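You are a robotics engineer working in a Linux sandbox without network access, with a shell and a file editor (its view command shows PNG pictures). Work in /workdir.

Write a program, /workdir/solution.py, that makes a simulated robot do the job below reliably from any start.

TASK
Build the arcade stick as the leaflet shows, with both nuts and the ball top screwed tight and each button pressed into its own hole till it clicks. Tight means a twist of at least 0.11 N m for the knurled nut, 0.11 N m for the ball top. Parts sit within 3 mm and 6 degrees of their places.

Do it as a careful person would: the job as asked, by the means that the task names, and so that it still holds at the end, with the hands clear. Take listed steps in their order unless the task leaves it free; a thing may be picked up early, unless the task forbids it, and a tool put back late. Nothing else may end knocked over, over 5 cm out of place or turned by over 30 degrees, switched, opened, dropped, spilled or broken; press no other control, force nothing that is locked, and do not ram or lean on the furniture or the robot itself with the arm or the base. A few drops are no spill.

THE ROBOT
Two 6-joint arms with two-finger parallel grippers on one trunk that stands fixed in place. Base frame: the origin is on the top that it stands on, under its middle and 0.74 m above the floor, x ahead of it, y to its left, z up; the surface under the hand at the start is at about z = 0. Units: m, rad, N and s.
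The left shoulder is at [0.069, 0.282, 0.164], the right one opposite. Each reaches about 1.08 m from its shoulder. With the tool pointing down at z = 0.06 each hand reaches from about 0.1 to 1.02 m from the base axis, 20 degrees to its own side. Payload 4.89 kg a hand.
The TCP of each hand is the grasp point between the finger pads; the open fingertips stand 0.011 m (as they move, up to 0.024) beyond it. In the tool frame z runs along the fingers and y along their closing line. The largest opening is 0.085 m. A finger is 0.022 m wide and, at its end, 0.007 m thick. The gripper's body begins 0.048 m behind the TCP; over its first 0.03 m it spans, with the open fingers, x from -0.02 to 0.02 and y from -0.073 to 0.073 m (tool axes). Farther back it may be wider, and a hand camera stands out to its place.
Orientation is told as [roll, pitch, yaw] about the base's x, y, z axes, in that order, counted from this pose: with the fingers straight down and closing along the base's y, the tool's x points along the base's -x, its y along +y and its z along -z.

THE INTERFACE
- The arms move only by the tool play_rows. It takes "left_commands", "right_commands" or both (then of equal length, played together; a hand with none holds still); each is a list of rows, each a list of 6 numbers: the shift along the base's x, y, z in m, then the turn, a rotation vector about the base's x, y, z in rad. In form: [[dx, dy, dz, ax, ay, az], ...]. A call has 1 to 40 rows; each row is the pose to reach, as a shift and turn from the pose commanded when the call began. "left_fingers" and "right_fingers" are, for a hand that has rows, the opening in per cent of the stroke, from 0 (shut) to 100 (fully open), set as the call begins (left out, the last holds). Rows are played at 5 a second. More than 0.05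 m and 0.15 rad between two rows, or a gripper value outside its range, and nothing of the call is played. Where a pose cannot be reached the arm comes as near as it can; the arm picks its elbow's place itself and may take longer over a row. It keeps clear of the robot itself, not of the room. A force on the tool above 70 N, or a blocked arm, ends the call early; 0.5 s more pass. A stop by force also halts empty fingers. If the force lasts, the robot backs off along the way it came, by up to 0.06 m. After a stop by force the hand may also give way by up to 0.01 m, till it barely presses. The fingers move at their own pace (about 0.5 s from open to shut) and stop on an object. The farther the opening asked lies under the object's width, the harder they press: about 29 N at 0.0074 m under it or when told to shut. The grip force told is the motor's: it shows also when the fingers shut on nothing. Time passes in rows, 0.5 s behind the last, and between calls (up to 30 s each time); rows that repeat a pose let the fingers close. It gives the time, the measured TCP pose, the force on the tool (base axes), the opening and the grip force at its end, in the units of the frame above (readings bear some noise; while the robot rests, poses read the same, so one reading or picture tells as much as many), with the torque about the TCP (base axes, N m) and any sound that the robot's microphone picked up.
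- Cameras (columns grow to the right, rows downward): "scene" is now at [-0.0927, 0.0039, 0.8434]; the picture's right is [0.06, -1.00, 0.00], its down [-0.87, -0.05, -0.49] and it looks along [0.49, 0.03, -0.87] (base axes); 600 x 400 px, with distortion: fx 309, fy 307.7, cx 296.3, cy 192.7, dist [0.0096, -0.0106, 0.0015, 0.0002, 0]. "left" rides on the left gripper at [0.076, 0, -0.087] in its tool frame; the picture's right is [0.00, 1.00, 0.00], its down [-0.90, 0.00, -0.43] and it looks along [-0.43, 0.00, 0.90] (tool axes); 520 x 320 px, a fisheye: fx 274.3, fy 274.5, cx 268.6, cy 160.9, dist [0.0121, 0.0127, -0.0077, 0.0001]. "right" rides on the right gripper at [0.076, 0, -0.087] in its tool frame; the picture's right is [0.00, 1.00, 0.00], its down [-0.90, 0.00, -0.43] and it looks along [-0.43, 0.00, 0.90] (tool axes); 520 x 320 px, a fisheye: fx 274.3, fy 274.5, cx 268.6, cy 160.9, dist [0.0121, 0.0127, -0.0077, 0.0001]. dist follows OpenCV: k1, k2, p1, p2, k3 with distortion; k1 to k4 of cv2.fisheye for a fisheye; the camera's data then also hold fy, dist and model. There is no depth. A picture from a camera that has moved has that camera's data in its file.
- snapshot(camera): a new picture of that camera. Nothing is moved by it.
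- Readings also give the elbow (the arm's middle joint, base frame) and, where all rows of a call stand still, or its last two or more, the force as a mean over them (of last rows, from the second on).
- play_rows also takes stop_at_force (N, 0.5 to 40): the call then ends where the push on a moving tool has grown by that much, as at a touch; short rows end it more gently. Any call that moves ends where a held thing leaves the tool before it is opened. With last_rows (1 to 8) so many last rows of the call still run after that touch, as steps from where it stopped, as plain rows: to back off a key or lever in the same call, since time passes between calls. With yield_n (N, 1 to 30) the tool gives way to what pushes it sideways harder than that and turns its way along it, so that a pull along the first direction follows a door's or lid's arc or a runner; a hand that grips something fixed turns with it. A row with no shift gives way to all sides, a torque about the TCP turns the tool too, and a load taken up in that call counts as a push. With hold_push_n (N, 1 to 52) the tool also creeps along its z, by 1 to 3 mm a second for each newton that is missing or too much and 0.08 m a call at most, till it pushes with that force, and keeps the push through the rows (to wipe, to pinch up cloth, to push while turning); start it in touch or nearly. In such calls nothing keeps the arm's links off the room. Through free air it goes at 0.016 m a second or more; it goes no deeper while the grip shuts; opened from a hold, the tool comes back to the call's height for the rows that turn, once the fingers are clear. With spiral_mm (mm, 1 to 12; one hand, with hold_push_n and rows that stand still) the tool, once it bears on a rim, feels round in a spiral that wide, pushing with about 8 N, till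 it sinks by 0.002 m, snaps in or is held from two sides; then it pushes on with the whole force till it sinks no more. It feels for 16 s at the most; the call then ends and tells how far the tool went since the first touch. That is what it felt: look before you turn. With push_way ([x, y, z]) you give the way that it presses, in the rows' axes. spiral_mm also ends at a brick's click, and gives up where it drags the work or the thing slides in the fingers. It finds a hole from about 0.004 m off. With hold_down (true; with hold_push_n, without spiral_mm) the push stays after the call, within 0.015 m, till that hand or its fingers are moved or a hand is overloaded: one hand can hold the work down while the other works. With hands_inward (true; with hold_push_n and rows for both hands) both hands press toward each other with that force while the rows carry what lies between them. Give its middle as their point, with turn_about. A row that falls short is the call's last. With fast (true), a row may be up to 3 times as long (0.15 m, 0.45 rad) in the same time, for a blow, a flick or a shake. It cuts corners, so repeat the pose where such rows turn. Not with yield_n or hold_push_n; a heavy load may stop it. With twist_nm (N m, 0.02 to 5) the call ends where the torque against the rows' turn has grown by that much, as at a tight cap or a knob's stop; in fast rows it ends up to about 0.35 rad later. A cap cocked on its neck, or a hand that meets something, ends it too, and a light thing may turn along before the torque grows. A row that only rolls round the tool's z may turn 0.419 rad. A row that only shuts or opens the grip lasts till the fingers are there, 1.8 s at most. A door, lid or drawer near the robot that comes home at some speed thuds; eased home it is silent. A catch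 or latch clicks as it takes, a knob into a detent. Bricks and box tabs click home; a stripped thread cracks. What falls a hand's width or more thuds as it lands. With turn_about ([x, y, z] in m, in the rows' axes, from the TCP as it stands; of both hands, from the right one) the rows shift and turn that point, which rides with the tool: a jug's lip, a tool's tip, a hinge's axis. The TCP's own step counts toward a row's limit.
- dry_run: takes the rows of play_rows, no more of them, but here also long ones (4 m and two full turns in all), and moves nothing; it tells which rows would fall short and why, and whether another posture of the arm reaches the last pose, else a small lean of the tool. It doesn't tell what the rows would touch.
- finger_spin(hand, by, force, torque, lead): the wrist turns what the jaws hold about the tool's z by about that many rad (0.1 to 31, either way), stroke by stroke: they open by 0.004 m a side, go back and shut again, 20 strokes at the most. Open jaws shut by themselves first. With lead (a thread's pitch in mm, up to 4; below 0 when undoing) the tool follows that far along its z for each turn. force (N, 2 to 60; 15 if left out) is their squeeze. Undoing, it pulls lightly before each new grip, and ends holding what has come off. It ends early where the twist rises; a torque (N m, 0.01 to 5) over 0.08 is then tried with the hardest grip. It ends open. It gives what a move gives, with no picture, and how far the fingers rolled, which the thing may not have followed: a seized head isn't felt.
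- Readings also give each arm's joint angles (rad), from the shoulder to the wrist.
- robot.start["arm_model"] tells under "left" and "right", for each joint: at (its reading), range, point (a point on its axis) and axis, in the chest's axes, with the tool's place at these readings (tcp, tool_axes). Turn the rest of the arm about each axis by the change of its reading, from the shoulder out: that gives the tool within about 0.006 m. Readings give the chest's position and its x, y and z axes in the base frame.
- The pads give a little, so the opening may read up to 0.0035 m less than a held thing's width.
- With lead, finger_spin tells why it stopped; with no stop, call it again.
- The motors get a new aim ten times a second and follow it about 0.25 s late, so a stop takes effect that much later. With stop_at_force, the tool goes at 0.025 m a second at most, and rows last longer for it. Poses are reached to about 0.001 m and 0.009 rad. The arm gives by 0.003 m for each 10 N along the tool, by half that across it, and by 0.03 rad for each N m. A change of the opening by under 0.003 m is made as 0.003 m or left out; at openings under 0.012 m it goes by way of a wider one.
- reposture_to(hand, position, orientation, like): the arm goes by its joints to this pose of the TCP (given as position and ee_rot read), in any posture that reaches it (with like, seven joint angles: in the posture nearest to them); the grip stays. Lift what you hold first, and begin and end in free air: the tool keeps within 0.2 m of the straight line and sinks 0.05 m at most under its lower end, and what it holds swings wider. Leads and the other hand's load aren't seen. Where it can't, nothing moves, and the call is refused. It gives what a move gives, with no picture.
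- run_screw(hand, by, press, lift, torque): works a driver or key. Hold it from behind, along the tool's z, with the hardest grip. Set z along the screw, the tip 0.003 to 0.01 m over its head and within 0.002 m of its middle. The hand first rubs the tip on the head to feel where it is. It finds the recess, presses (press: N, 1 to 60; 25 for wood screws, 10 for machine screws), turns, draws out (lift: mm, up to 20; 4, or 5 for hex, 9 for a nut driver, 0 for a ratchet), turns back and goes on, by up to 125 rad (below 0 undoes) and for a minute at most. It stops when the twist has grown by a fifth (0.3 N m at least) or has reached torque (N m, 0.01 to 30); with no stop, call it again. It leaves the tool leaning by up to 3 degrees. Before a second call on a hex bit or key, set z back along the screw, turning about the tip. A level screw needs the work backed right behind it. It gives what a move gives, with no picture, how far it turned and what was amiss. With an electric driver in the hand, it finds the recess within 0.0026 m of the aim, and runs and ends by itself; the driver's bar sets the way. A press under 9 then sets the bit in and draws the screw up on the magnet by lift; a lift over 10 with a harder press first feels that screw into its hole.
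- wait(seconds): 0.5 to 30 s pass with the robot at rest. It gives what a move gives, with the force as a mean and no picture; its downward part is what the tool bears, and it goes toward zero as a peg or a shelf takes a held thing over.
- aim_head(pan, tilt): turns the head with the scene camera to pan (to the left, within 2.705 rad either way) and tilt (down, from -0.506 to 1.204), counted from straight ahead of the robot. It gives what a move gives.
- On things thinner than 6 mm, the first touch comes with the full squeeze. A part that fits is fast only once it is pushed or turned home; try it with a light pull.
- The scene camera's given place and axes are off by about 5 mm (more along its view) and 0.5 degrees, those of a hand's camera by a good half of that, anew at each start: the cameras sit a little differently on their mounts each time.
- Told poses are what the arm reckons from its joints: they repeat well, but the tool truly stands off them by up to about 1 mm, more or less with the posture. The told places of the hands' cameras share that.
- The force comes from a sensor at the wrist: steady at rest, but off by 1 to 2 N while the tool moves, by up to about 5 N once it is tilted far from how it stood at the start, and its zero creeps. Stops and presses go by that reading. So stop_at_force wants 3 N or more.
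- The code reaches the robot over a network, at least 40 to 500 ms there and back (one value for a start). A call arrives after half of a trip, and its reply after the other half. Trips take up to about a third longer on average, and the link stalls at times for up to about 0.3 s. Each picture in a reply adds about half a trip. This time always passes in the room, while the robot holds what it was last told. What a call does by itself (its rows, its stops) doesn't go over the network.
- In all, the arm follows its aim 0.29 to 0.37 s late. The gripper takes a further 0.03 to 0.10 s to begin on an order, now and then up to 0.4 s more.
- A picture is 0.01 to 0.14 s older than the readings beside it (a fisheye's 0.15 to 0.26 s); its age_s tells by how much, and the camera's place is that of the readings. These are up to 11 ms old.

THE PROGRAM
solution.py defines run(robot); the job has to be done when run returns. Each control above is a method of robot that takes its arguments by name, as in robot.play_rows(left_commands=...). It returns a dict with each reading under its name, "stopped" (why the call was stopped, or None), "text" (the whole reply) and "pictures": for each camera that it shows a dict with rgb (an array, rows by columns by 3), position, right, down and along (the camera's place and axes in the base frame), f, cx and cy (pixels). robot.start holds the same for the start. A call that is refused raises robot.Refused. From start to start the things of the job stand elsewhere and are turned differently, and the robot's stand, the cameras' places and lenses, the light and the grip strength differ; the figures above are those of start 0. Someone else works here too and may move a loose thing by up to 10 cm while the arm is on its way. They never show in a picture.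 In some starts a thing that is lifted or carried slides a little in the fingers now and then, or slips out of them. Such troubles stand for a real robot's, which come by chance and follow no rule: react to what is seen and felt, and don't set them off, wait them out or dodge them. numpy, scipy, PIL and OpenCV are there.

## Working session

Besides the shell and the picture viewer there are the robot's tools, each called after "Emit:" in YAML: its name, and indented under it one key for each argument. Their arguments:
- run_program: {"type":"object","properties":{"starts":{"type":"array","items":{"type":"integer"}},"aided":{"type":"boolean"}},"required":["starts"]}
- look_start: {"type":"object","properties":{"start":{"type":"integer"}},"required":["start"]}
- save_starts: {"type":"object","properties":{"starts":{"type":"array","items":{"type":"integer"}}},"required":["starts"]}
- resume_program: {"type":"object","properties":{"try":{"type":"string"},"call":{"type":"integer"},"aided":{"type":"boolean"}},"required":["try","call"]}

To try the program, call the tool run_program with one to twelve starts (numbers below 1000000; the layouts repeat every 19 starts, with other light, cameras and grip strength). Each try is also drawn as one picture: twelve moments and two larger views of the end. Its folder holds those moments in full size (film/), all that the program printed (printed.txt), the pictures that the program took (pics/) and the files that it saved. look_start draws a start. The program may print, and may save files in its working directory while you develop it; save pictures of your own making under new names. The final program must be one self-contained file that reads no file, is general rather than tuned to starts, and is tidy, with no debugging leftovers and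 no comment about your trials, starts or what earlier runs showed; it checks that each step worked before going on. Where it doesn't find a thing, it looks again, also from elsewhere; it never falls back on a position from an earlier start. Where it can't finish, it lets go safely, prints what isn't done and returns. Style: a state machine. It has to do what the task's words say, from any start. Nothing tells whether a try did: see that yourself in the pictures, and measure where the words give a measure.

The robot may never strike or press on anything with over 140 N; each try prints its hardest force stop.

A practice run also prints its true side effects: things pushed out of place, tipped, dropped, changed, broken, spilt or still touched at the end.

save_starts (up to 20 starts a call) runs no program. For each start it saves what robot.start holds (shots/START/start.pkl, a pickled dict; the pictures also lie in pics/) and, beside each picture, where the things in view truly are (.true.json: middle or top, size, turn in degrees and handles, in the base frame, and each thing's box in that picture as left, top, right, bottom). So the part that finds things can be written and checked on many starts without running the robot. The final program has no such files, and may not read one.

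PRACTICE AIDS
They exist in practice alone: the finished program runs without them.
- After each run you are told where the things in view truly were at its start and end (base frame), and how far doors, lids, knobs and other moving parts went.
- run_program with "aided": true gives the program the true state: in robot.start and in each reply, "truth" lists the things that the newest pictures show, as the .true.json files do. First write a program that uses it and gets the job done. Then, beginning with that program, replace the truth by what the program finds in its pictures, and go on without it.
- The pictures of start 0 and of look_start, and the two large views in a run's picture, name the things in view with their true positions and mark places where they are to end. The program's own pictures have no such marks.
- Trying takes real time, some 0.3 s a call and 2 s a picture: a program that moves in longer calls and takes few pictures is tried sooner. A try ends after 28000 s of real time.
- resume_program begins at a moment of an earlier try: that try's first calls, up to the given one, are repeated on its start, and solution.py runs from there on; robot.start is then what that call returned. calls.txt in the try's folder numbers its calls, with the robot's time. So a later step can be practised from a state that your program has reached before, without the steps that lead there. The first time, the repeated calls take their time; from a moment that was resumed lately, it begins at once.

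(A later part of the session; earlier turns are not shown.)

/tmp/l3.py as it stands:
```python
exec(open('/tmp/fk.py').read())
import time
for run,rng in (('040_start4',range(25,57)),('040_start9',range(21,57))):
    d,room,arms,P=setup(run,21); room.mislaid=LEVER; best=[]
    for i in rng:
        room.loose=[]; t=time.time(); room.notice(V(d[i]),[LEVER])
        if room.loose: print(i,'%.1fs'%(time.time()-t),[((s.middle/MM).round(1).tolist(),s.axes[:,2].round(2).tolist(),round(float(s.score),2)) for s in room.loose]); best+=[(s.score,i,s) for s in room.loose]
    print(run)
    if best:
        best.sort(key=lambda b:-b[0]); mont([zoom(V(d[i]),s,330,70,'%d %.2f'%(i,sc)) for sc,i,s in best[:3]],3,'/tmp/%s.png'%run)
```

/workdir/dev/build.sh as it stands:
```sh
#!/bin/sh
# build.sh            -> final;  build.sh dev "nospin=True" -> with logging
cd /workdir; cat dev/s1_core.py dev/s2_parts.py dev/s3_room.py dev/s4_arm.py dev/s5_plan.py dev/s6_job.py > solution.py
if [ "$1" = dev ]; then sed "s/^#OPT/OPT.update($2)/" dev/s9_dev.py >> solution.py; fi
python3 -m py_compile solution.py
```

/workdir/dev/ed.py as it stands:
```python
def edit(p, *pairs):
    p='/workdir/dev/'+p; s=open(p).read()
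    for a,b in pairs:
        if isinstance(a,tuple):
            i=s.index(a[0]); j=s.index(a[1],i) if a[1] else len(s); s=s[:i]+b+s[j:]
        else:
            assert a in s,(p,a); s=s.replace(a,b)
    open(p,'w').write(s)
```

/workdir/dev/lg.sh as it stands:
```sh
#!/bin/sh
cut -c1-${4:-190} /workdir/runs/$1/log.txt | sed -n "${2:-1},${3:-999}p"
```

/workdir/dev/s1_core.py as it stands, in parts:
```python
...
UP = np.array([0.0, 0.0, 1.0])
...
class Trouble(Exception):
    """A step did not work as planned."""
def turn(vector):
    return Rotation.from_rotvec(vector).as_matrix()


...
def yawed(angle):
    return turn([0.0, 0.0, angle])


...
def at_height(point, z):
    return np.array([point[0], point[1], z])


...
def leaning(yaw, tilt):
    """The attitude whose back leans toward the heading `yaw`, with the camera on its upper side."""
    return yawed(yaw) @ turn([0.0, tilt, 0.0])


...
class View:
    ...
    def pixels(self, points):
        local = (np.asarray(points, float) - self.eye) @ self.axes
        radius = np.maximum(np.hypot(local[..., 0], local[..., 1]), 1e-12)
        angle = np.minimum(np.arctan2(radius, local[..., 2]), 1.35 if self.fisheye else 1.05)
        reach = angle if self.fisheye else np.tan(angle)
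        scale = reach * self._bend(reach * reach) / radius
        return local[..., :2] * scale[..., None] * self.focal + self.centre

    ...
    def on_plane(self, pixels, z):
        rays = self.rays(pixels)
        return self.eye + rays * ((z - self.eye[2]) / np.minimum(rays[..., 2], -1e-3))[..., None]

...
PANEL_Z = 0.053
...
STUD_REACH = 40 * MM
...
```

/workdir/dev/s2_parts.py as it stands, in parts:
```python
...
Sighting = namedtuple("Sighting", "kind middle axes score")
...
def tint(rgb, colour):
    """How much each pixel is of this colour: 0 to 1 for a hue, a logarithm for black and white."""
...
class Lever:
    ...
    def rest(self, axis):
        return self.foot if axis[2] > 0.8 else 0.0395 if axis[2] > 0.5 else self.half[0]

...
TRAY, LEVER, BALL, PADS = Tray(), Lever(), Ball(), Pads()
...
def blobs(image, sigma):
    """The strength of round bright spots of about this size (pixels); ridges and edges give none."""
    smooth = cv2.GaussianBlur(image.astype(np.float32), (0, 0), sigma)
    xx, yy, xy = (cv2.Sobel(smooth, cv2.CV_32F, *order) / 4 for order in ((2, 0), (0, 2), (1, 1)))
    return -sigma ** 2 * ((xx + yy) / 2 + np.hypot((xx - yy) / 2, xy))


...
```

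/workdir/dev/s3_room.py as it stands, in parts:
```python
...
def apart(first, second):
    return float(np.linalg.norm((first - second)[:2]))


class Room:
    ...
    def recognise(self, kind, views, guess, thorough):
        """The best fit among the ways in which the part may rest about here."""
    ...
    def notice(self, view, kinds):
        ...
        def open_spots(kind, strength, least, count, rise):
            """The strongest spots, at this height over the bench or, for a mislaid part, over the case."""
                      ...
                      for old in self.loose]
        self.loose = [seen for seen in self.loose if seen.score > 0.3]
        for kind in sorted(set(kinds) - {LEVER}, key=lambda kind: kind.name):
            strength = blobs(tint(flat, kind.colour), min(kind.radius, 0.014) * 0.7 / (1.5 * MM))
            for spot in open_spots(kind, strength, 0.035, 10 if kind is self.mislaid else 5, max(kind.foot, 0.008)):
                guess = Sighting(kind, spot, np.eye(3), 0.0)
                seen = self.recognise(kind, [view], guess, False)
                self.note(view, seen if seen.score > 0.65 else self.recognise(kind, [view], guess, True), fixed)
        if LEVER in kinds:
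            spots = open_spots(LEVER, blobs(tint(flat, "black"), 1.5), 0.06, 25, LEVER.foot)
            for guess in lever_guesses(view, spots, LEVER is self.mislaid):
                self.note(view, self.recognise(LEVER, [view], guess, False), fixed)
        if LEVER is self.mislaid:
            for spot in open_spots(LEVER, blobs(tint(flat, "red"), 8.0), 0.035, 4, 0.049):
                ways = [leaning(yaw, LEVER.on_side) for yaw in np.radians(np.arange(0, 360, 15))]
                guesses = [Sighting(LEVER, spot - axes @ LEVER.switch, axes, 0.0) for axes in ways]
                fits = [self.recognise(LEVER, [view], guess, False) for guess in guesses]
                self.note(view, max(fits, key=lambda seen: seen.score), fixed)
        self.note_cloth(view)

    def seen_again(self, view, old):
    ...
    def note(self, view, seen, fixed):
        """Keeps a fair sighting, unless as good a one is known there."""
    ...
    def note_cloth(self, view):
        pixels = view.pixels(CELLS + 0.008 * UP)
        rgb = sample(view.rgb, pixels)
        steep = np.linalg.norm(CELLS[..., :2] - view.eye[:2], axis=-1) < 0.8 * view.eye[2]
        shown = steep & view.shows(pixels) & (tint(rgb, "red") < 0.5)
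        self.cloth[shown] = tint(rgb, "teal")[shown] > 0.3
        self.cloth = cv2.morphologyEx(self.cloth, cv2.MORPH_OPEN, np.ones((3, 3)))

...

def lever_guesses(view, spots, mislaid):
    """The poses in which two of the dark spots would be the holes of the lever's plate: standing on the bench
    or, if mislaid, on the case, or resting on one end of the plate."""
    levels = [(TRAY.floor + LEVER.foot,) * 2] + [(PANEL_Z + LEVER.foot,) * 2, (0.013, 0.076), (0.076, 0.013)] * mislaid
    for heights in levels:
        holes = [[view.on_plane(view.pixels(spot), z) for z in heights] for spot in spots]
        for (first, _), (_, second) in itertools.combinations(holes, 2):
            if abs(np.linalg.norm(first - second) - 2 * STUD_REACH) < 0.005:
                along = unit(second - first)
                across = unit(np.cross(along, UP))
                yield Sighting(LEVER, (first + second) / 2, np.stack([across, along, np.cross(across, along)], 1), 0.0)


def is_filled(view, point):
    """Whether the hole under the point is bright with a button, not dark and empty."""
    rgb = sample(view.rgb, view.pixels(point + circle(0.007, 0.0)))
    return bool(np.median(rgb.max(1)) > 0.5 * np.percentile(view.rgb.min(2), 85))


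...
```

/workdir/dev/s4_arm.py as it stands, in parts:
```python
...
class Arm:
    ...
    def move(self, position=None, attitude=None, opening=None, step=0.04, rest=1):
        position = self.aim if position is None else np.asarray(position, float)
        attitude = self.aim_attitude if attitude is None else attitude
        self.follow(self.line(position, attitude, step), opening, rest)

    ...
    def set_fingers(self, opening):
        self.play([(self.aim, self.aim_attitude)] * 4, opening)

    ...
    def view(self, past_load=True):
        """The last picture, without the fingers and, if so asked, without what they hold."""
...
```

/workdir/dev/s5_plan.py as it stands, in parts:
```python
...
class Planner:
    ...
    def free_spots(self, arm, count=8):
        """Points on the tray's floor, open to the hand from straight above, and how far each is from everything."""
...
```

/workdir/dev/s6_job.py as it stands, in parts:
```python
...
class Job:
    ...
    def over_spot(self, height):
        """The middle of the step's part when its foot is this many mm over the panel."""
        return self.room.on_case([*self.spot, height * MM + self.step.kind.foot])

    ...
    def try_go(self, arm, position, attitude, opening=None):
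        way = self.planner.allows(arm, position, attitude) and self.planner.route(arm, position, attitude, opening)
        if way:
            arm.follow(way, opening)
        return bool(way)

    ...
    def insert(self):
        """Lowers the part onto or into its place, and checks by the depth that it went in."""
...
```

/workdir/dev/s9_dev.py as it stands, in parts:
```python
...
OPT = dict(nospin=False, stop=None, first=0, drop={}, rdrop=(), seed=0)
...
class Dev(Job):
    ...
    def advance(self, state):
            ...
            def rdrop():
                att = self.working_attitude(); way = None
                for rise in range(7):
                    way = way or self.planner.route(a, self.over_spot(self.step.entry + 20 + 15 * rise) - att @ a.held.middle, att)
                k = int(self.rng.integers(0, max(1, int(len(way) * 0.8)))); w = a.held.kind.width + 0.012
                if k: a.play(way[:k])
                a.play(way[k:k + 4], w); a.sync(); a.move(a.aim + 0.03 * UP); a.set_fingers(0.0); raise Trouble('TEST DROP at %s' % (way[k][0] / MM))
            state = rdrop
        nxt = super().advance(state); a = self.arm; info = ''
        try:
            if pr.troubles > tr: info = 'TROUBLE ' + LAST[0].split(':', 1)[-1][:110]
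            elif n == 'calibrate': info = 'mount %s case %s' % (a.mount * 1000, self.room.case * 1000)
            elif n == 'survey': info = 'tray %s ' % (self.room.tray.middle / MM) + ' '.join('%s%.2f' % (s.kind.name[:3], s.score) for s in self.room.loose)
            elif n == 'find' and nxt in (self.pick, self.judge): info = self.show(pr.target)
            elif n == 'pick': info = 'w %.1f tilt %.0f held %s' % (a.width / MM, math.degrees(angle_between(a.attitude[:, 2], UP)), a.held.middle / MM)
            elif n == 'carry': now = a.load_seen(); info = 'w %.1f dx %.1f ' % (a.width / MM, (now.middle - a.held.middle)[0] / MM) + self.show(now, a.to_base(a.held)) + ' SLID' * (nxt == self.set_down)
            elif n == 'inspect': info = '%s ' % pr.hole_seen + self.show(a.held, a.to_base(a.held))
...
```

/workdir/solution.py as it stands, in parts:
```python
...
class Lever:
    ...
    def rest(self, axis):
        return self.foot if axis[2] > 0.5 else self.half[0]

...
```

View /tmp/a.png

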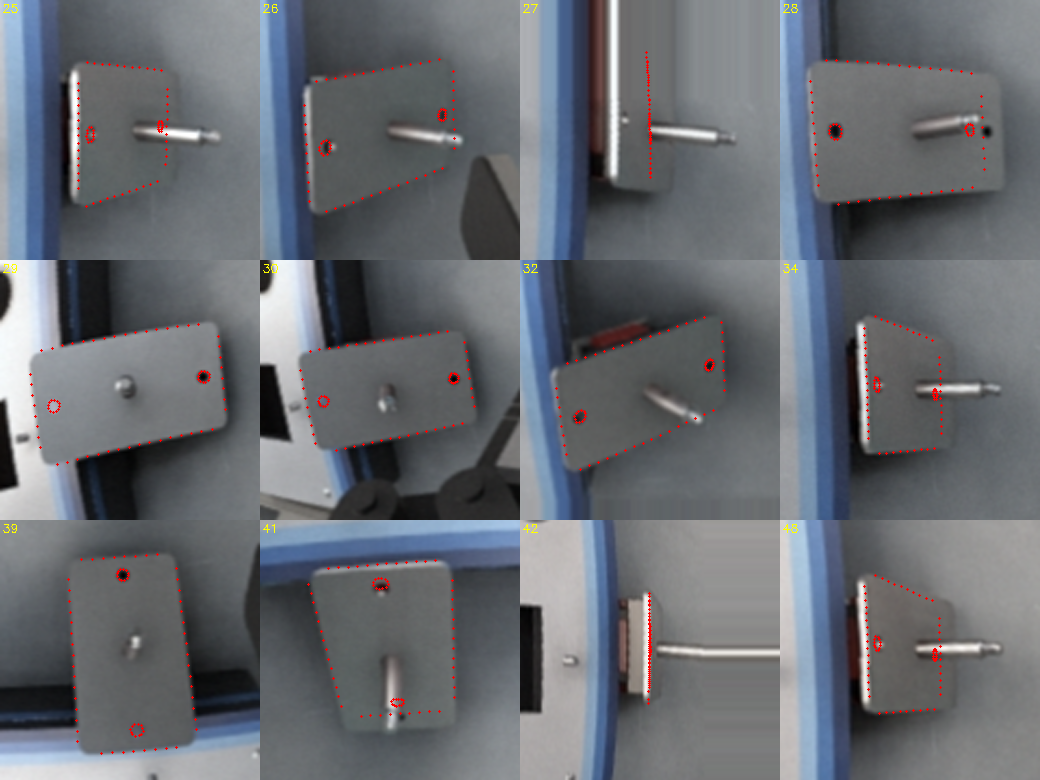

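```bash
cd /workdir; cat > /tmp/e.py <<'E'
import sys; sys.path.insert(0,'dev')
from ed import edit
edit('s3_room.py',
 (('        if LEVER in kinds:\n','        self.note_cloth(view)\n'),
'''        if LEVER in kinds:
            holes = open_spots(LEVER, blobs(tint(flat, "black"), 1.5), 0.06, 25, LEVER.foot)
            for floor in (TRAY.floor, PANEL_Z)[:1 + (LEVER is self.mislaid)]:
                for guess in standing_levers(view, holes, floor):
                    self.note(view, self.recognise(LEVER, [view], guess, False), fixed)
        if LEVER is self.mislaid:
            for switch in open_spots(LEVER, blobs(tint(flat, "red"), 8.0), 0.035, 4, 0.049):
                fits = [self.recognise(LEVER, [view], guess, False) for guess in toppled_levers(switch)]
                self.note(view, max(fits, key=lambda seen: seen.score), fixed)
'''),
 (('def lever_guesses(view, spots, mislaid):','def is_filled(view, point):'),
'''def standing_levers(view, spots, floor):
    """The poses on this floor in which two of the dark spots would be the holes of the lever's plate."""
    holes = [view.on_plane(view.pixels(spot), floor + LEVER.foot) for spot in spots]
    return [Sighting(LEVER, (first + second) / 2, yawed(math.atan2(*(first - second)[1::-1]) + math.pi / 2), 0.0)
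            for first, second in itertools.combinations(holes, 2) if abs(apart(first, second) - 2 * STUD_REACH) < 0.005]


def toppled_levers(switch):
    """The poses in which a lever on its side would show its switch at this point."""
    ways = [leaning(yaw, LEVER.on_side) for yaw in np.radians(np.arange(0, 360, 15))]
    return [Sighting(LEVER, switch - axes @ LEVER.switch, axes, 0.0) for axes in ways]


'''))
edit('s2_parts.py',('return self.foot if axis[2] > 0.8 else 0.0395 if axis[2] > 0.5 else self.half[0]','return self.foot if axis[2] > 0.5 else self.half[0]'))
edit('s9_dev.py',("        nxt = super().advance(state);","""        if key == ('carry', 0) and OPT.get('lay') and key not in self.dropped:
            self.dropped.add(key); a = self.arm
            def lay():
                spot = self.planner.free_spots(a)[0][0]; ok = False
                for yaw in self.rng.permutation(24) * math.pi / 12:
                    att = yawed(yaw) @ turn([self.rng.choice([-1, 1]) * 1.0, 0, 0]) if OPT['lay'] == 1 else yawed(yaw) @ turn([0.3, 0, 0])
                    if OPT['lay'] == 1 and self.try_go(a, at_height(spot, 0.125) - at_height(att @ a.held.middle, 0), att): ok = True; break
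                    if OPT['lay'] == 2 and self.try_go(a, self.over_spot(20) + self.rng.normal(0, 0.012, 3) * [1, 1, 0] - att @ a.held.middle, att): ok = True; break
                a.set_fingers(0.03); a.move(a.aim + 0.04 * UP); a.set_fingers(0.0); raise Trouble('TEST LAY %s' % ok)
            state = lay
        nxt = super().advance(state);"""))
E
python3 /tmp/e.py; awk 'length>120' dev/s[1-6]*.py; python3 /tmp/l3.py; dev/build.sh dev "nospin=True,first=[0],lay=1"
```

```text
32 0.5s [([285.2, -57.9, 85.0], [0.0, 0.0, 1.0], 0.4)]
46 0.9s [([303.7, -92.8, 85.0], [0.0, 0.0, 1.0], 0.37)]
49 0.1s [([482.7, -243.0, 37.2], [0.0, 0.0, 1.0], 0.43)]
53 0.2s [([397.9, -160.2, 63.0], [0.0, 0.0, 1.0], 0.41), ([396.2, -141.3, 37.2], [0.0, 0.0, 1.0], 0.4)]
040_start4
22 0.8s [([373.4, 20.8, 85.0], [0.0, 0.0, 1.0], 0.55)]
39 0.7s [([374.3, 19.6, 85.0], [0.0, 0.0, 1.0], 0.64)]
41 0.5s [([375.1, 19.4, 85.0], [0.0, 0.0, 1.0], 0.7)]
42 0.9s [([343.8, -28.2, 59.0], [-0.46, -0.88, 0.1], 0.45)]
040_start9
```

Emit:
run_program:
  starts: [0,3,7,18]

```text
start 0: the program ran to its end; ended at 179 s after 117 calls; force stops 0; side effects: none; picture: runs/041_start0/film.png
truly, at the start (base frame, m): arcade stick case middle [0.363, 0.0, 0.034], turned -91.0 degrees; lever unit middle [0.43, 0.214, 0.041], turned 72.0 degrees; shaft cover middle [0.285, 0.328, 0.02], turned -167.0 degrees; dust washer middle [0.376, 0.3, 0.018], turned -91.0 degrees; knurled nut middle [0.25, 0.185, 0.012], turned -116.0 degrees; knurled nut middle [0.25, 0.257, 0.012], turned -145.0 degrees; ball top middle [0.435, 0.313, 0.021], turned -19.0 degrees; small start button middle [0.489, 0.035, 0.019], turned -68.0 degrees; green arcade button middle [0.464, -0.312, 0.019], turned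 59.0 degrees; yellow arcade button middle [0.36, -0.185, 0.019], turned -91.0 degrees; red arcade button middle [0.249, -0.235, 0.019], turned 115.0 degrees; white arcade button middle [0.241, -0.301, 0.019], turned 163.0 degrees; blue arcade button middle [0.285, -0.184, 0.019], turned -91.0 degrees; orange arcade button middle [0.39, -0.31, 0.019], turned 143.0 degrees; arcade stick leaflet middle [0.625, 0.0, 0.133], turned -90.0 degrees; microfibre cloth middle [0.453, 0.472, 0.019], its own corners [[0.443, 0.539, 0.001], [0.343, 0.473, 0.01], [0.379, 0.451, 0.049], [0.596, 0.472, 0.001]], 28% lying open
truly, at the end (base frame, m): arcade stick case middle [0.363, 0.0, 0.034], turned -91.0 degrees; lever unit middle [0.356, 0.062, 0.059], turned 90.0 degrees; shaft cover middle [0.285, 0.328, 0.02], turned -167.0 degrees; dust washer middle [0.376, 0.3, 0.018], turned -91.0 degrees; knurled nut middle [0.25, 0.185, 0.012], turned -116.0 degrees; knurled nut middle [0.25, 0.257, 0.012], turned -145.0 degrees; ball top middle [0.435, 0.313, 0.021], turned -19.0 degrees; small start button middle [0.489, 0.035, 0.019], turned -68.0 degrees; green arcade button middle [0.464, -0.312, 0.019], turned 59.0 degrees; yellow arcade button middle [0.36, -0.185, 0.019], turned -91.0 degrees; red arcade button middle [0.249, -0.235, 0.019], turned 115.0 degrees; white arcade button middle [0.241, -0.301, 0.019], turned 163.0 degrees; blue arcade button middle [0.285, -0.184, 0.019], turned -91.0 degrees; orange arcade button middle [0.39, -0.31, 0.019], turned 143.0 degrees; microfibre cloth middle [0.453, 0.472, 0.019], its own corners [[0.443, 0.539, 0.001], [0.343, 0.473, 0.01], [0.379, 0.451, 0.049], [0.596, 0.472, 0.001]], 28% lying open; grey job tray middle [0.363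, 0.0, 0.011], turned -91.0 degrees
lay: TEST LAY True
The arcade stick is built.

start 3: the program ran to its end; ended at 223 s after 129 calls; force stops 0; side effects: none; picture: runs/041_start3/film.png
truly, at the start (base frame, m): arcade stick case middle [0.359, 0.02, 0.034], turned -180.0 degrees; lever unit middle [0.42, 0.15, 0.041], turned -90.0 degrees; shaft cover middle [0.234, 0.275, 0.02], turned 35.0 degrees; dust washer middle [0.381, 0.248, 0.018], turned -87.0 degrees; knurled nut middle [0.3, 0.135, 0.012], turned -90.0 degrees; knurled nut middle [0.283, 0.298, 0.012], turned 132.0 degrees; ball top middle [0.315, 0.241, 0.022], turned -99.0 degrees; small start button middle [0.351, -0.16, 0.019], turned 0.0 degrees; green arcade button middle [0.486, -0.34, 0.019], turned -25.0 degrees; yellow arcade button middle [0.431, -0.103, 0.019], turned -87.0 degrees; red arcade button middle [0.165, -0.299, 0.014], turned 75.0 degrees; white arcade button middle [0.206, -0.451, 0.014], turned -164.0 degrees; blue arcade button middle [0.295, -0.235, 0.019], turned -90.0 degrees; orange arcade button middle [0.407, -0.323, 0.019], turned 148.0 degrees; arcade stick leaflet middle [0.625, -0.05, 0.133], turned -90.0 degrees; microfibre cloth middle [0.453, 0.422, 0.019], its own corners [[0.443, 0.489, 0.001], [0.343, 0.423, 0.01], [0.379, 0.401, 0.049], [0.596, 0.422, 0.001]], 28% lying open
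truly, at the end (base frame, m): arcade stick case middle [0.359, 0.02, 0.034], turned -180.0 degrees; lever unit middle [0.422, 0.028, 0.059], turned 0.0 degrees; shaft cover middle [0.234, 0.275, 0.02], turned 35.0 degrees; dust washer middle [0.381, 0.248, 0.018], turned -87.0 degrees; knurled nut middle [0.3, 0.135, 0.012], turned -90.0 degrees; knurled nut middle [0.283, 0.298, 0.012], turned 132.0 degrees; ball top middle [0.315, 0.241, 0.022], turned -99.0 degrees; small start button middle [0.351, -0.16, 0.019], turned 0.0 degrees; green arcade button middle [0.486, -0.34, 0.019], turned -25.0 degrees; yellow arcade button middle [0.431, -0.103, 0.019], turned -87.0 degrees; red arcade button middle [0.165, -0.299, 0.014], turned 75.0 degrees; white arcade button middle [0.206, -0.451, 0.014], turned -164.0 degrees; blue arcade button middle [0.295, -0.235, 0.019], turned -90.0 degrees; orange arcade button middle [0.407, -0.323, 0.019], turned 148.0 degrees; microfibre cloth middle [0.453, 0.422, 0.019], its own corners [[0.443, 0.489, 0.001], [0.343, 0.423, 0.01], [0.379, 0.401, 0.049], [0.596, 0.422, 0.001]], 28% lying open; grey job tray middle [0.37, -0.05, 0.011], turned -90.0 degrees
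lay: TEST LAY True
The arcade stick is built.

start 7: the program ran to its end; ended at 215 s after 117 calls; force stops 0; side effects: none; picture: runs/041_start7/film.png
truly, at the start (base frame, m): arcade stick case middle [0.37, 0.0, 0.034], turned -90.0 degrees; lever unit middle [0.469, 0.218, 0.041], turned 176.0 degrees; shaft cover middle [0.262, 0.296, 0.02], turned 123.0 degrees; dust washer middle [0.38, 0.3, 0.018], turned -90.0 degrees; knurled nut middle [0.164, 0.196, 0.007], turned -105.0 degrees; knurled nut middle [0.309, 0.224, 0.012], turned -76.0 degrees; ball top middle [0.478, 0.341, 0.021], turned 23.0 degrees; small start button middle [0.485, -0.19, 0.019], turned -114.0 degrees; green arcade button middle [0.343, -0.34, 0.019], turned -84.0 degrees; yellow arcade button middle [0.498, -0.099, 0.019], turned 0.0 degrees; red arcade button middle [0.269, -0.247, 0.019], turned -169.0 degrees; white arcade button middle [0.204, -0.385, 0.014], turned 67.0 degrees; blue arcade button middle [0.295, -0.185, 0.019], turned -90.0 degrees; orange arcade button middle [0.415, -0.282, 0.019], turned -39.0 degrees; arcade stick leaflet middle [0.625, 0.0, 0.133], turned -90.0 degrees; grey job tray middle [0.37, 0.0, 0.011], turned -90.0 degrees
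truly, at the end (base frame, m): arcade stick case middle [0.37, 0.0, 0.034], turned -90.0 degrees; lever unit middle [0.361, 0.062, 0.059], turned 90.0 degrees; shaft cover middle [0.262, 0.296, 0.02], turned 123.0 degrees; dust washer middle [0.38, 0.3, 0.018], turned -90.0 degrees; knurled nut middle [0.164, 0.196, 0.007], turned -105.0 degrees; knurled nut middle [0.309, 0.224, 0.012], turned -76.0 degrees; ball top middle [0.478, 0.341, 0.021], turned 23.0 degrees; small start button middle [0.485, -0.19, 0.019], turned -114.0 degrees; green arcade button middle [0.343, -0.34, 0.019], turned -84.0 degrees; yellow arcade button middle [0.498, -0.099, 0.019], turned 0.0 degrees; red arcade button middle [0.269, -0.247, 0.019], turned -169.0 degrees; white arcade button middle [0.204, -0.385, 0.014], turned 67.0 degrees; blue arcade button middle [0.295, -0.185, 0.019], turned -90.0 degrees; orange arcade button middle [0.415, -0.282, 0.019], turned -39.0 degrees; microfibre cloth middle [0.453, 0.472, 0.019], its own corners [[0.443, 0.539, 0.001], [0.343, 0.473, 0.01], [0.379, 0.451, 0.049], [0.596, 0.472, 0.001]], 28% lying open; grey job tray middle [0.37, 0.0, 0.011], turned -90.0 degrees
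lay: TEST LAY True
The arcade stick is built.

start 18: the program ran to its end; ended at 196 s after 117 calls; force stops 0; side effects: none; picture: runs/041_start18/film.png
truly, at the start (base frame, m): arcade stick case middle [0.32, -0.1, 0.034], turned -90.0 degrees; lever unit middle [0.335, 0.101, 0.041], turned -31.0 degrees; shaft cover middle [0.206, 0.249, 0.02], turned -90.0 degrees; dust washer middle [0.33, 0.2, 0.018], turned -90.0 degrees; knurled nut middle [0.201, 0.101, 0.012], turned 69.0 degrees; knurled nut middle [0.191, 0.162, 0.012], turned -20.0 degrees; ball top middle [0.43, 0.226, 0.021], turned 8.0 degrees; small start button middle [0.436, -0.227, 0.019], turned -151.0 degrees; green arcade button middle [0.397, -0.429, 0.019], turned 143.0 degrees; yellow arcade button middle [0.32, -0.285, 0.019], turned -90.0 degrees; red arcade button middle [0.202, -0.338, 0.019], turned -46.0 degrees; white arcade button middle [0.15, -0.51, 0.014], turned 150.0 degrees; blue arcade button middle [0.245, -0.285, 0.019], turned -90.0 degrees; orange arcade button middle [0.343, -0.43, 0.019], turned 85.0 degrees; arcade stick leaflet middle [0.575, -0.1, 0.133], turned -90.0 degrees; microfibre cloth middle [0.403, 0.372, 0.019], its own corners [[0.393, 0.439, 0.001], [0.293, 0.373, 0.01], [0.329, 0.351, 0.049], [0.546, 0.372, 0.001]], 28% lying open
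truly, at the end (base frame, m): arcade stick case middle [0.32, -0.1, 0.034], turned -90.0 degrees; lever unit middle [0.312, -0.038, 0.059], turned 90.0 degrees; shaft cover middle [0.206, 0.249, 0.02], turned -90.0 degrees; dust washer middle [0.33, 0.2, 0.018], turned -90.0 degrees; knurled nut middle [0.201, 0.101, 0.012], turned 69.0 degrees; knurled nut middle [0.191, 0.162, 0.012], turned -20.0 degrees; ball top middle [0.43, 0.226, 0.021], turned 8.0 degrees; small start button middle [0.436, -0.227, 0.019], turned -151.0 degrees; green arcade button middle [0.397, -0.429, 0.019], turned 143.0 degrees; yellow arcade button middle [0.32, -0.285, 0.019], turned -90.0 degrees; red arcade button middle [0.202, -0.338, 0.019], turned -46.0 degrees; white arcade button middle [0.15, -0.51, 0.014], turned 150.0 degrees; blue arcade button middle [0.245, -0.285, 0.019], turned -90.0 degrees; orange arcade button middle [0.343, -0.43, 0.019], turned 85.0 degrees; microfibre cloth middle [0.403, 0.372, 0.019], its own corners [[0.393, 0.439, 0.001], [0.293, 0.373, 0.01], [0.329, 0.351, 0.049], [0.546, 0.372, 0.001]], 28% lying open; arcade stick leaflet middle [0.575, -0.1, 0.133], turned -90.0 degrees
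lay: TEST LAY True
The arcade stick is built.
```

```bash
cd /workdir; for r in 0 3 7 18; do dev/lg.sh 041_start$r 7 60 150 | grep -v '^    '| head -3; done
cat > /tmp/e.py <<'E'
import sys; sys.path.insert(0,'dev')
from ed import edit
edit('s9_dev.py',("self.rng.choice([-1, 1]) * 1.0, 0, 0]","self.rng.choice([-1, 1]) * 1.25, 0, 0]"),("at_height(spot, 0.125)","at_height(spot, 0.135)"))
E
python3 /tmp/e.py; dev/build.sh dev "nospin=True,first=[0],lay=1"
```

```text
83 t129 p21 c0 carry TROUBLE  TEST LAY True
96 t144 p25 c2 find lever unit [438.5 225.3  37.2] ax [  0   0 100] s0.91
102 t157 p25 c0 pick w 8.7 tilt 0 held [  0.   -0.  -27.2]
83 t143 p21 c0 carry TROUBLE  TEST LAY True
96 t161 p25 c2 find lever unit [443.7 178.2  37.2] ax [  0   0 100] s0.83
102 t174 p25 c0 pick w 8.8 tilt 0 held [ -0.3   0.  -27.7]
83 t158 p21 c0 carry TROUBLE  TEST LAY True
96 t175 p25 c2 find lever unit [434.5 222.   37.2] ax [  0   0 100] s0.80
102 t190 p25 c0 pick w 9.0 tilt 0 held [  0.1  -0.  -27.1]
84 t143 p21 c0 carry TROUBLE  TEST LAY True
98 t162 p25 c2 find lever unit [389.4 123.7  37.2] ax [  0   0 100] s0.86
104 t175 p25 c0 pick w 8.8 tilt 0 held [ -0.3  -0.  -27.6]
```

Emit:
run_program:
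  starts: [0,3,7]

```text
start 0: the program ran to its end; ended at 187 s after 119 calls; force stops 0; side effects: none; picture: runs/042_start0/film.png
truly, at the start (base frame, m): arcade stick case middle [0.363, 0.0, 0.034], turned -91.0 degrees; lever unit middle [0.43, 0.214, 0.041], turned 72.0 degrees; shaft cover middle [0.285, 0.328, 0.02], turned -167.0 degrees; dust washer middle [0.376, 0.3, 0.018], turned -91.0 degrees; knurled nut middle [0.25, 0.185, 0.012], turned -116.0 degrees; knurled nut middle [0.25, 0.257, 0.012], turned -145.0 degrees; ball top middle [0.435, 0.313, 0.021], turned -19.0 degrees; small start button middle [0.489, 0.035, 0.019], turned -68.0 degrees; green arcade button middle [0.464, -0.312, 0.019], turned 59.0 degrees; yellow arcade button middle [0.36, -0.185, 0.019], turned -91.0 degrees; red arcade button middle [0.249, -0.235, 0.019], turned 115.0 degrees; white arcade button middle [0.241, -0.301, 0.019], turned 163.0 degrees; blue arcade button middle [0.285, -0.184, 0.019], turned -91.0 degrees; orange arcade button middle [0.39, -0.31, 0.019], turned 143.0 degrees; arcade stick leaflet middle [0.625, 0.0, 0.133], turned -90.0 degrees; microfibre cloth middle [0.453, 0.472, 0.019], its own corners [[0.443, 0.539, 0.001], [0.343, 0.473, 0.01], [0.379, 0.451, 0.049], [0.596, 0.472, 0.001]], 28% lying open
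truly, at the end (base frame, m): arcade stick case middle [0.363, 0.0, 0.034], turned -91.0 degrees; lever unit middle [0.356, 0.062, 0.059], turned -91.0 degrees; shaft cover middle [0.285, 0.328, 0.02], turned -167.0 degrees; dust washer middle [0.376, 0.3, 0.018], turned -91.0 degrees; knurled nut middle [0.25, 0.185, 0.012], turned -116.0 degrees; knurled nut middle [0.25, 0.257, 0.012], turned -145.0 degrees; ball top middle [0.435, 0.313, 0.021], turned -19.0 degrees; small start button middle [0.489, 0.035, 0.019], turned -68.0 degrees; green arcade button middle [0.464, -0.312, 0.019], turned 59.0 degrees; yellow arcade button middle [0.36, -0.185, 0.019], turned -91.0 degrees; red arcade button middle [0.249, -0.235, 0.019], turned 115.0 degrees; white arcade button middle [0.241, -0.301, 0.019], turned 163.0 degrees; blue arcade button middle [0.285, -0.184, 0.019], turned -91.0 degrees; orange arcade button middle [0.39, -0.31, 0.019], turned 143.0 degrees; microfibre cloth middle [0.453, 0.472, 0.019], its own corners [[0.443, 0.539, 0.001], [0.343, 0.473, 0.01], [0.379, 0.451, 0.049], [0.596, 0.472, 0.001]], 28% lying open; grey job tray middle [0.363, 0.0, 0.011], turned -91.0 degrees
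lay: TEST LAY True
The arcade stick is built.

start 3: the program ran to its end; ended at 226 s after 131 calls; force stops 0; side effects: none; picture: runs/042_start3/film.png
truly, at the start (base frame, m): arcade stick case middle [0.359, 0.02, 0.034], turned -180.0 degrees; lever unit middle [0.42, 0.15, 0.041], turned -90.0 degrees; shaft cover middle [0.234, 0.275, 0.02], turned 35.0 degrees; dust washer middle [0.381, 0.248, 0.018], turned -87.0 degrees; knurled nut middle [0.3, 0.135, 0.012], turned -90.0 degrees; knurled nut middle [0.283, 0.298, 0.012], turned 132.0 degrees; ball top middle [0.315, 0.241, 0.022], turned -99.0 degrees; small start button middle [0.351, -0.16, 0.019], turned 0.0 degrees; green arcade button middle [0.486, -0.34, 0.019], turned -25.0 degrees; yellow arcade button middle [0.431, -0.103, 0.019], turned -87.0 degrees; red arcade button middle [0.165, -0.299, 0.014], turned 75.0 degrees; white arcade button middle [0.206, -0.451, 0.014], turned -164.0 degrees; blue arcade button middle [0.295, -0.235, 0.019], turned -90.0 degrees; orange arcade button middle [0.407, -0.323, 0.019], turned 148.0 degrees; arcade stick leaflet middle [0.625, -0.05, 0.133], turned -90.0 degrees; microfibre cloth middle [0.453, 0.422, 0.019], its own corners [[0.443, 0.489, 0.001], [0.343, 0.423, 0.01], [0.379, 0.401, 0.049], [0.596, 0.422, 0.001]], 28% lying open
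truly, at the end (base frame, m): arcade stick case middle [0.359, 0.02, 0.034], turned -180.0 degrees; lever unit middle [0.421, 0.029, 0.059], turned 0.0 degrees; shaft cover middle [0.234, 0.275, 0.02], turned 35.0 degrees; dust washer middle [0.381, 0.248, 0.018], turned -87.0 degrees; knurled nut middle [0.3, 0.135, 0.012], turned -90.0 degrees; knurled nut middle [0.283, 0.298, 0.012], turned 132.0 degrees; ball top middle [0.315, 0.241, 0.022], turned -99.0 degrees; small start button middle [0.351, -0.16, 0.019], turned 0.0 degrees; green arcade button middle [0.486, -0.34, 0.019], turned -25.0 degrees; yellow arcade button middle [0.431, -0.103, 0.019], turned -87.0 degrees; red arcade button middle [0.165, -0.299, 0.014], turned 75.0 degrees; white arcade button middle [0.206, -0.451, 0.014], turned -164.0 degrees; blue arcade button middle [0.295, -0.235, 0.019], turned -90.0 degrees; orange arcade button middle [0.407, -0.323, 0.019], turned 148.0 degrees; microfibre cloth middle [0.453, 0.422, 0.019], its own corners [[0.443, 0.489, 0.001], [0.343, 0.423, 0.01], [0.379, 0.401, 0.049], [0.596, 0.422, 0.001]], 28% lying open; grey job tray middle [0.37, -0.05, 0.011], turned -90.0 degrees
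lay: TEST LAY True
The arcade stick is built.

start 7: the program ran to its end; ended at 254 s after 140 calls; force stops 0; side effects: none; picture: runs/042_start7/film.png
truly, at the start (base frame, m): arcade stick case middle [0.37, 0.0, 0.034], turned -90.0 degrees; lever unit middle [0.469, 0.218, 0.041], turned 176.0 degrees; shaft cover middle [0.262, 0.296, 0.02], turned 123.0 degrees; dust washer middle [0.38, 0.3, 0.018], turned -90.0 degrees; knurled nut middle [0.164, 0.196, 0.007], turned -105.0 degrees; knurled nut middle [0.309, 0.224, 0.012], turned -76.0 degrees; ball top middle [0.478, 0.341, 0.021], turned 23.0 degrees; small start button middle [0.485, -0.19, 0.019], turned -114.0 degrees; green arcade button middle [0.343, -0.34, 0.019], turned -84.0 degrees; yellow arcade button middle [0.498, -0.099, 0.019], turned 0.0 degrees; red arcade button middle [0.269, -0.247, 0.019], turned -169.0 degrees; white arcade button middle [0.204, -0.385, 0.014], turned 67.0 degrees; blue arcade button middle [0.295, -0.185, 0.019], turned -90.0 degrees; orange arcade button middle [0.415, -0.282, 0.019], turned -39.0 degrees; arcade stick leaflet middle [0.625, 0.0, 0.133], turned -90.0 degrees; grey job tray middle [0.37, 0.0, 0.011], turned -90.0 degrees
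truly, at the end (base frame, m): arcade stick case middle [0.37, 0.0, 0.034], turned -90.0 degrees; lever unit middle [0.362, 0.062, 0.059], turned -90.0 degrees; shaft cover middle [0.262, 0.296, 0.02], turned 123.0 degrees; dust washer middle [0.38, 0.3, 0.018], turned -90.0 degrees; knurled nut middle [0.164, 0.196, 0.007], turned -105.0 degrees; knurled nut middle [0.309, 0.224, 0.012], turned -76.0 degrees; ball top middle [0.478, 0.341, 0.021], turned 23.0 degrees; small start button middle [0.485, -0.19, 0.019], turned -114.0 degrees; green arcade button middle [0.343, -0.34, 0.019], turned -84.0 degrees; yellow arcade button middle [0.498, -0.099, 0.019], turned 0.0 degrees; red arcade button middle [0.269, -0.247, 0.019], turned -169.0 degrees; white arcade button middle [0.204, -0.385, 0.014], turned 67.0 degrees; blue arcade button middle [0.295, -0.185, 0.019], turned -90.0 degrees; orange arcade button middle [0.415, -0.282, 0.019], turned -39.0 degrees; microfibre cloth middle [0.453, 0.472, 0.019], its own corners [[0.443, 0.539, 0.001], [0.343, 0.473, 0.01], [0.379, 0.451, 0.049], [0.596, 0.472, 0.001]], 28% lying open; grey job tray middle [0.37, 0.0, 0.011], turned -90.0 degrees
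pick: the left arm stopped short (stopped in row 4 (left hand): the held thing left the to
lay: TEST LAY True
The arcade stick is built.
```

```bash
cd /workdir; cat dev/build.sh; ls dev dev/old; ls runs | tail -20; wc -l dev/s*.py
```

```text
#!/bin/sh
# build.sh            -> final;  build.sh dev "nospin=True" -> with logging
cd /workdir; cat dev/s1_core.py dev/s2_parts.py dev/s3_room.py dev/s4_arm.py dev/s5_plan.py dev/s6_job.py > solution.py
if [ "$1" = dev ]; then sed "s/^#OPT/OPT.update($2)/" dev/s9_dev.py >> solution.py; fi
python3 -m py_compile solution.py
dev:
base.py
build.sh
cal0_left.pkl
cal0_right.pkl
calib0.py
devjob.py
e1.py
e2.py
e3.py
e4.py
ed.py
last.sh
lg.sh
old
pv.py
s1_core.py
s2_parts.py
s3_room.py
s4_arm.py
s5_plan.py
s6_job.py
s9_dev.py
t1.py
t2.py
table.py
vis.py
x1.py
zoom.py

dev/old:
s1_core.py
s2_parts.py
s3_room.py
s4_arm.py
s5_plan.py
s6_job.py
s9_dev.py
v023
v029
v039
039_start15211
039_start15214
039_start15218
039_start20023
039_start20101
040_start0
040_start13
040_start16
040_start2
040_start3
040_start4
040_start7
040_start9
041_start0
041_start18
041_start3
041_start7
042_start0
042_start3
042_start7
   306 dev/s1_core.py
   278 dev/s2_parts.py
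   289 dev/s3_room.py
   237 dev/s4_arm.py
   213 dev/s5_plan.py
   614 dev/s6_job.py
   107 dev/s9_dev.py
  2044 total
```

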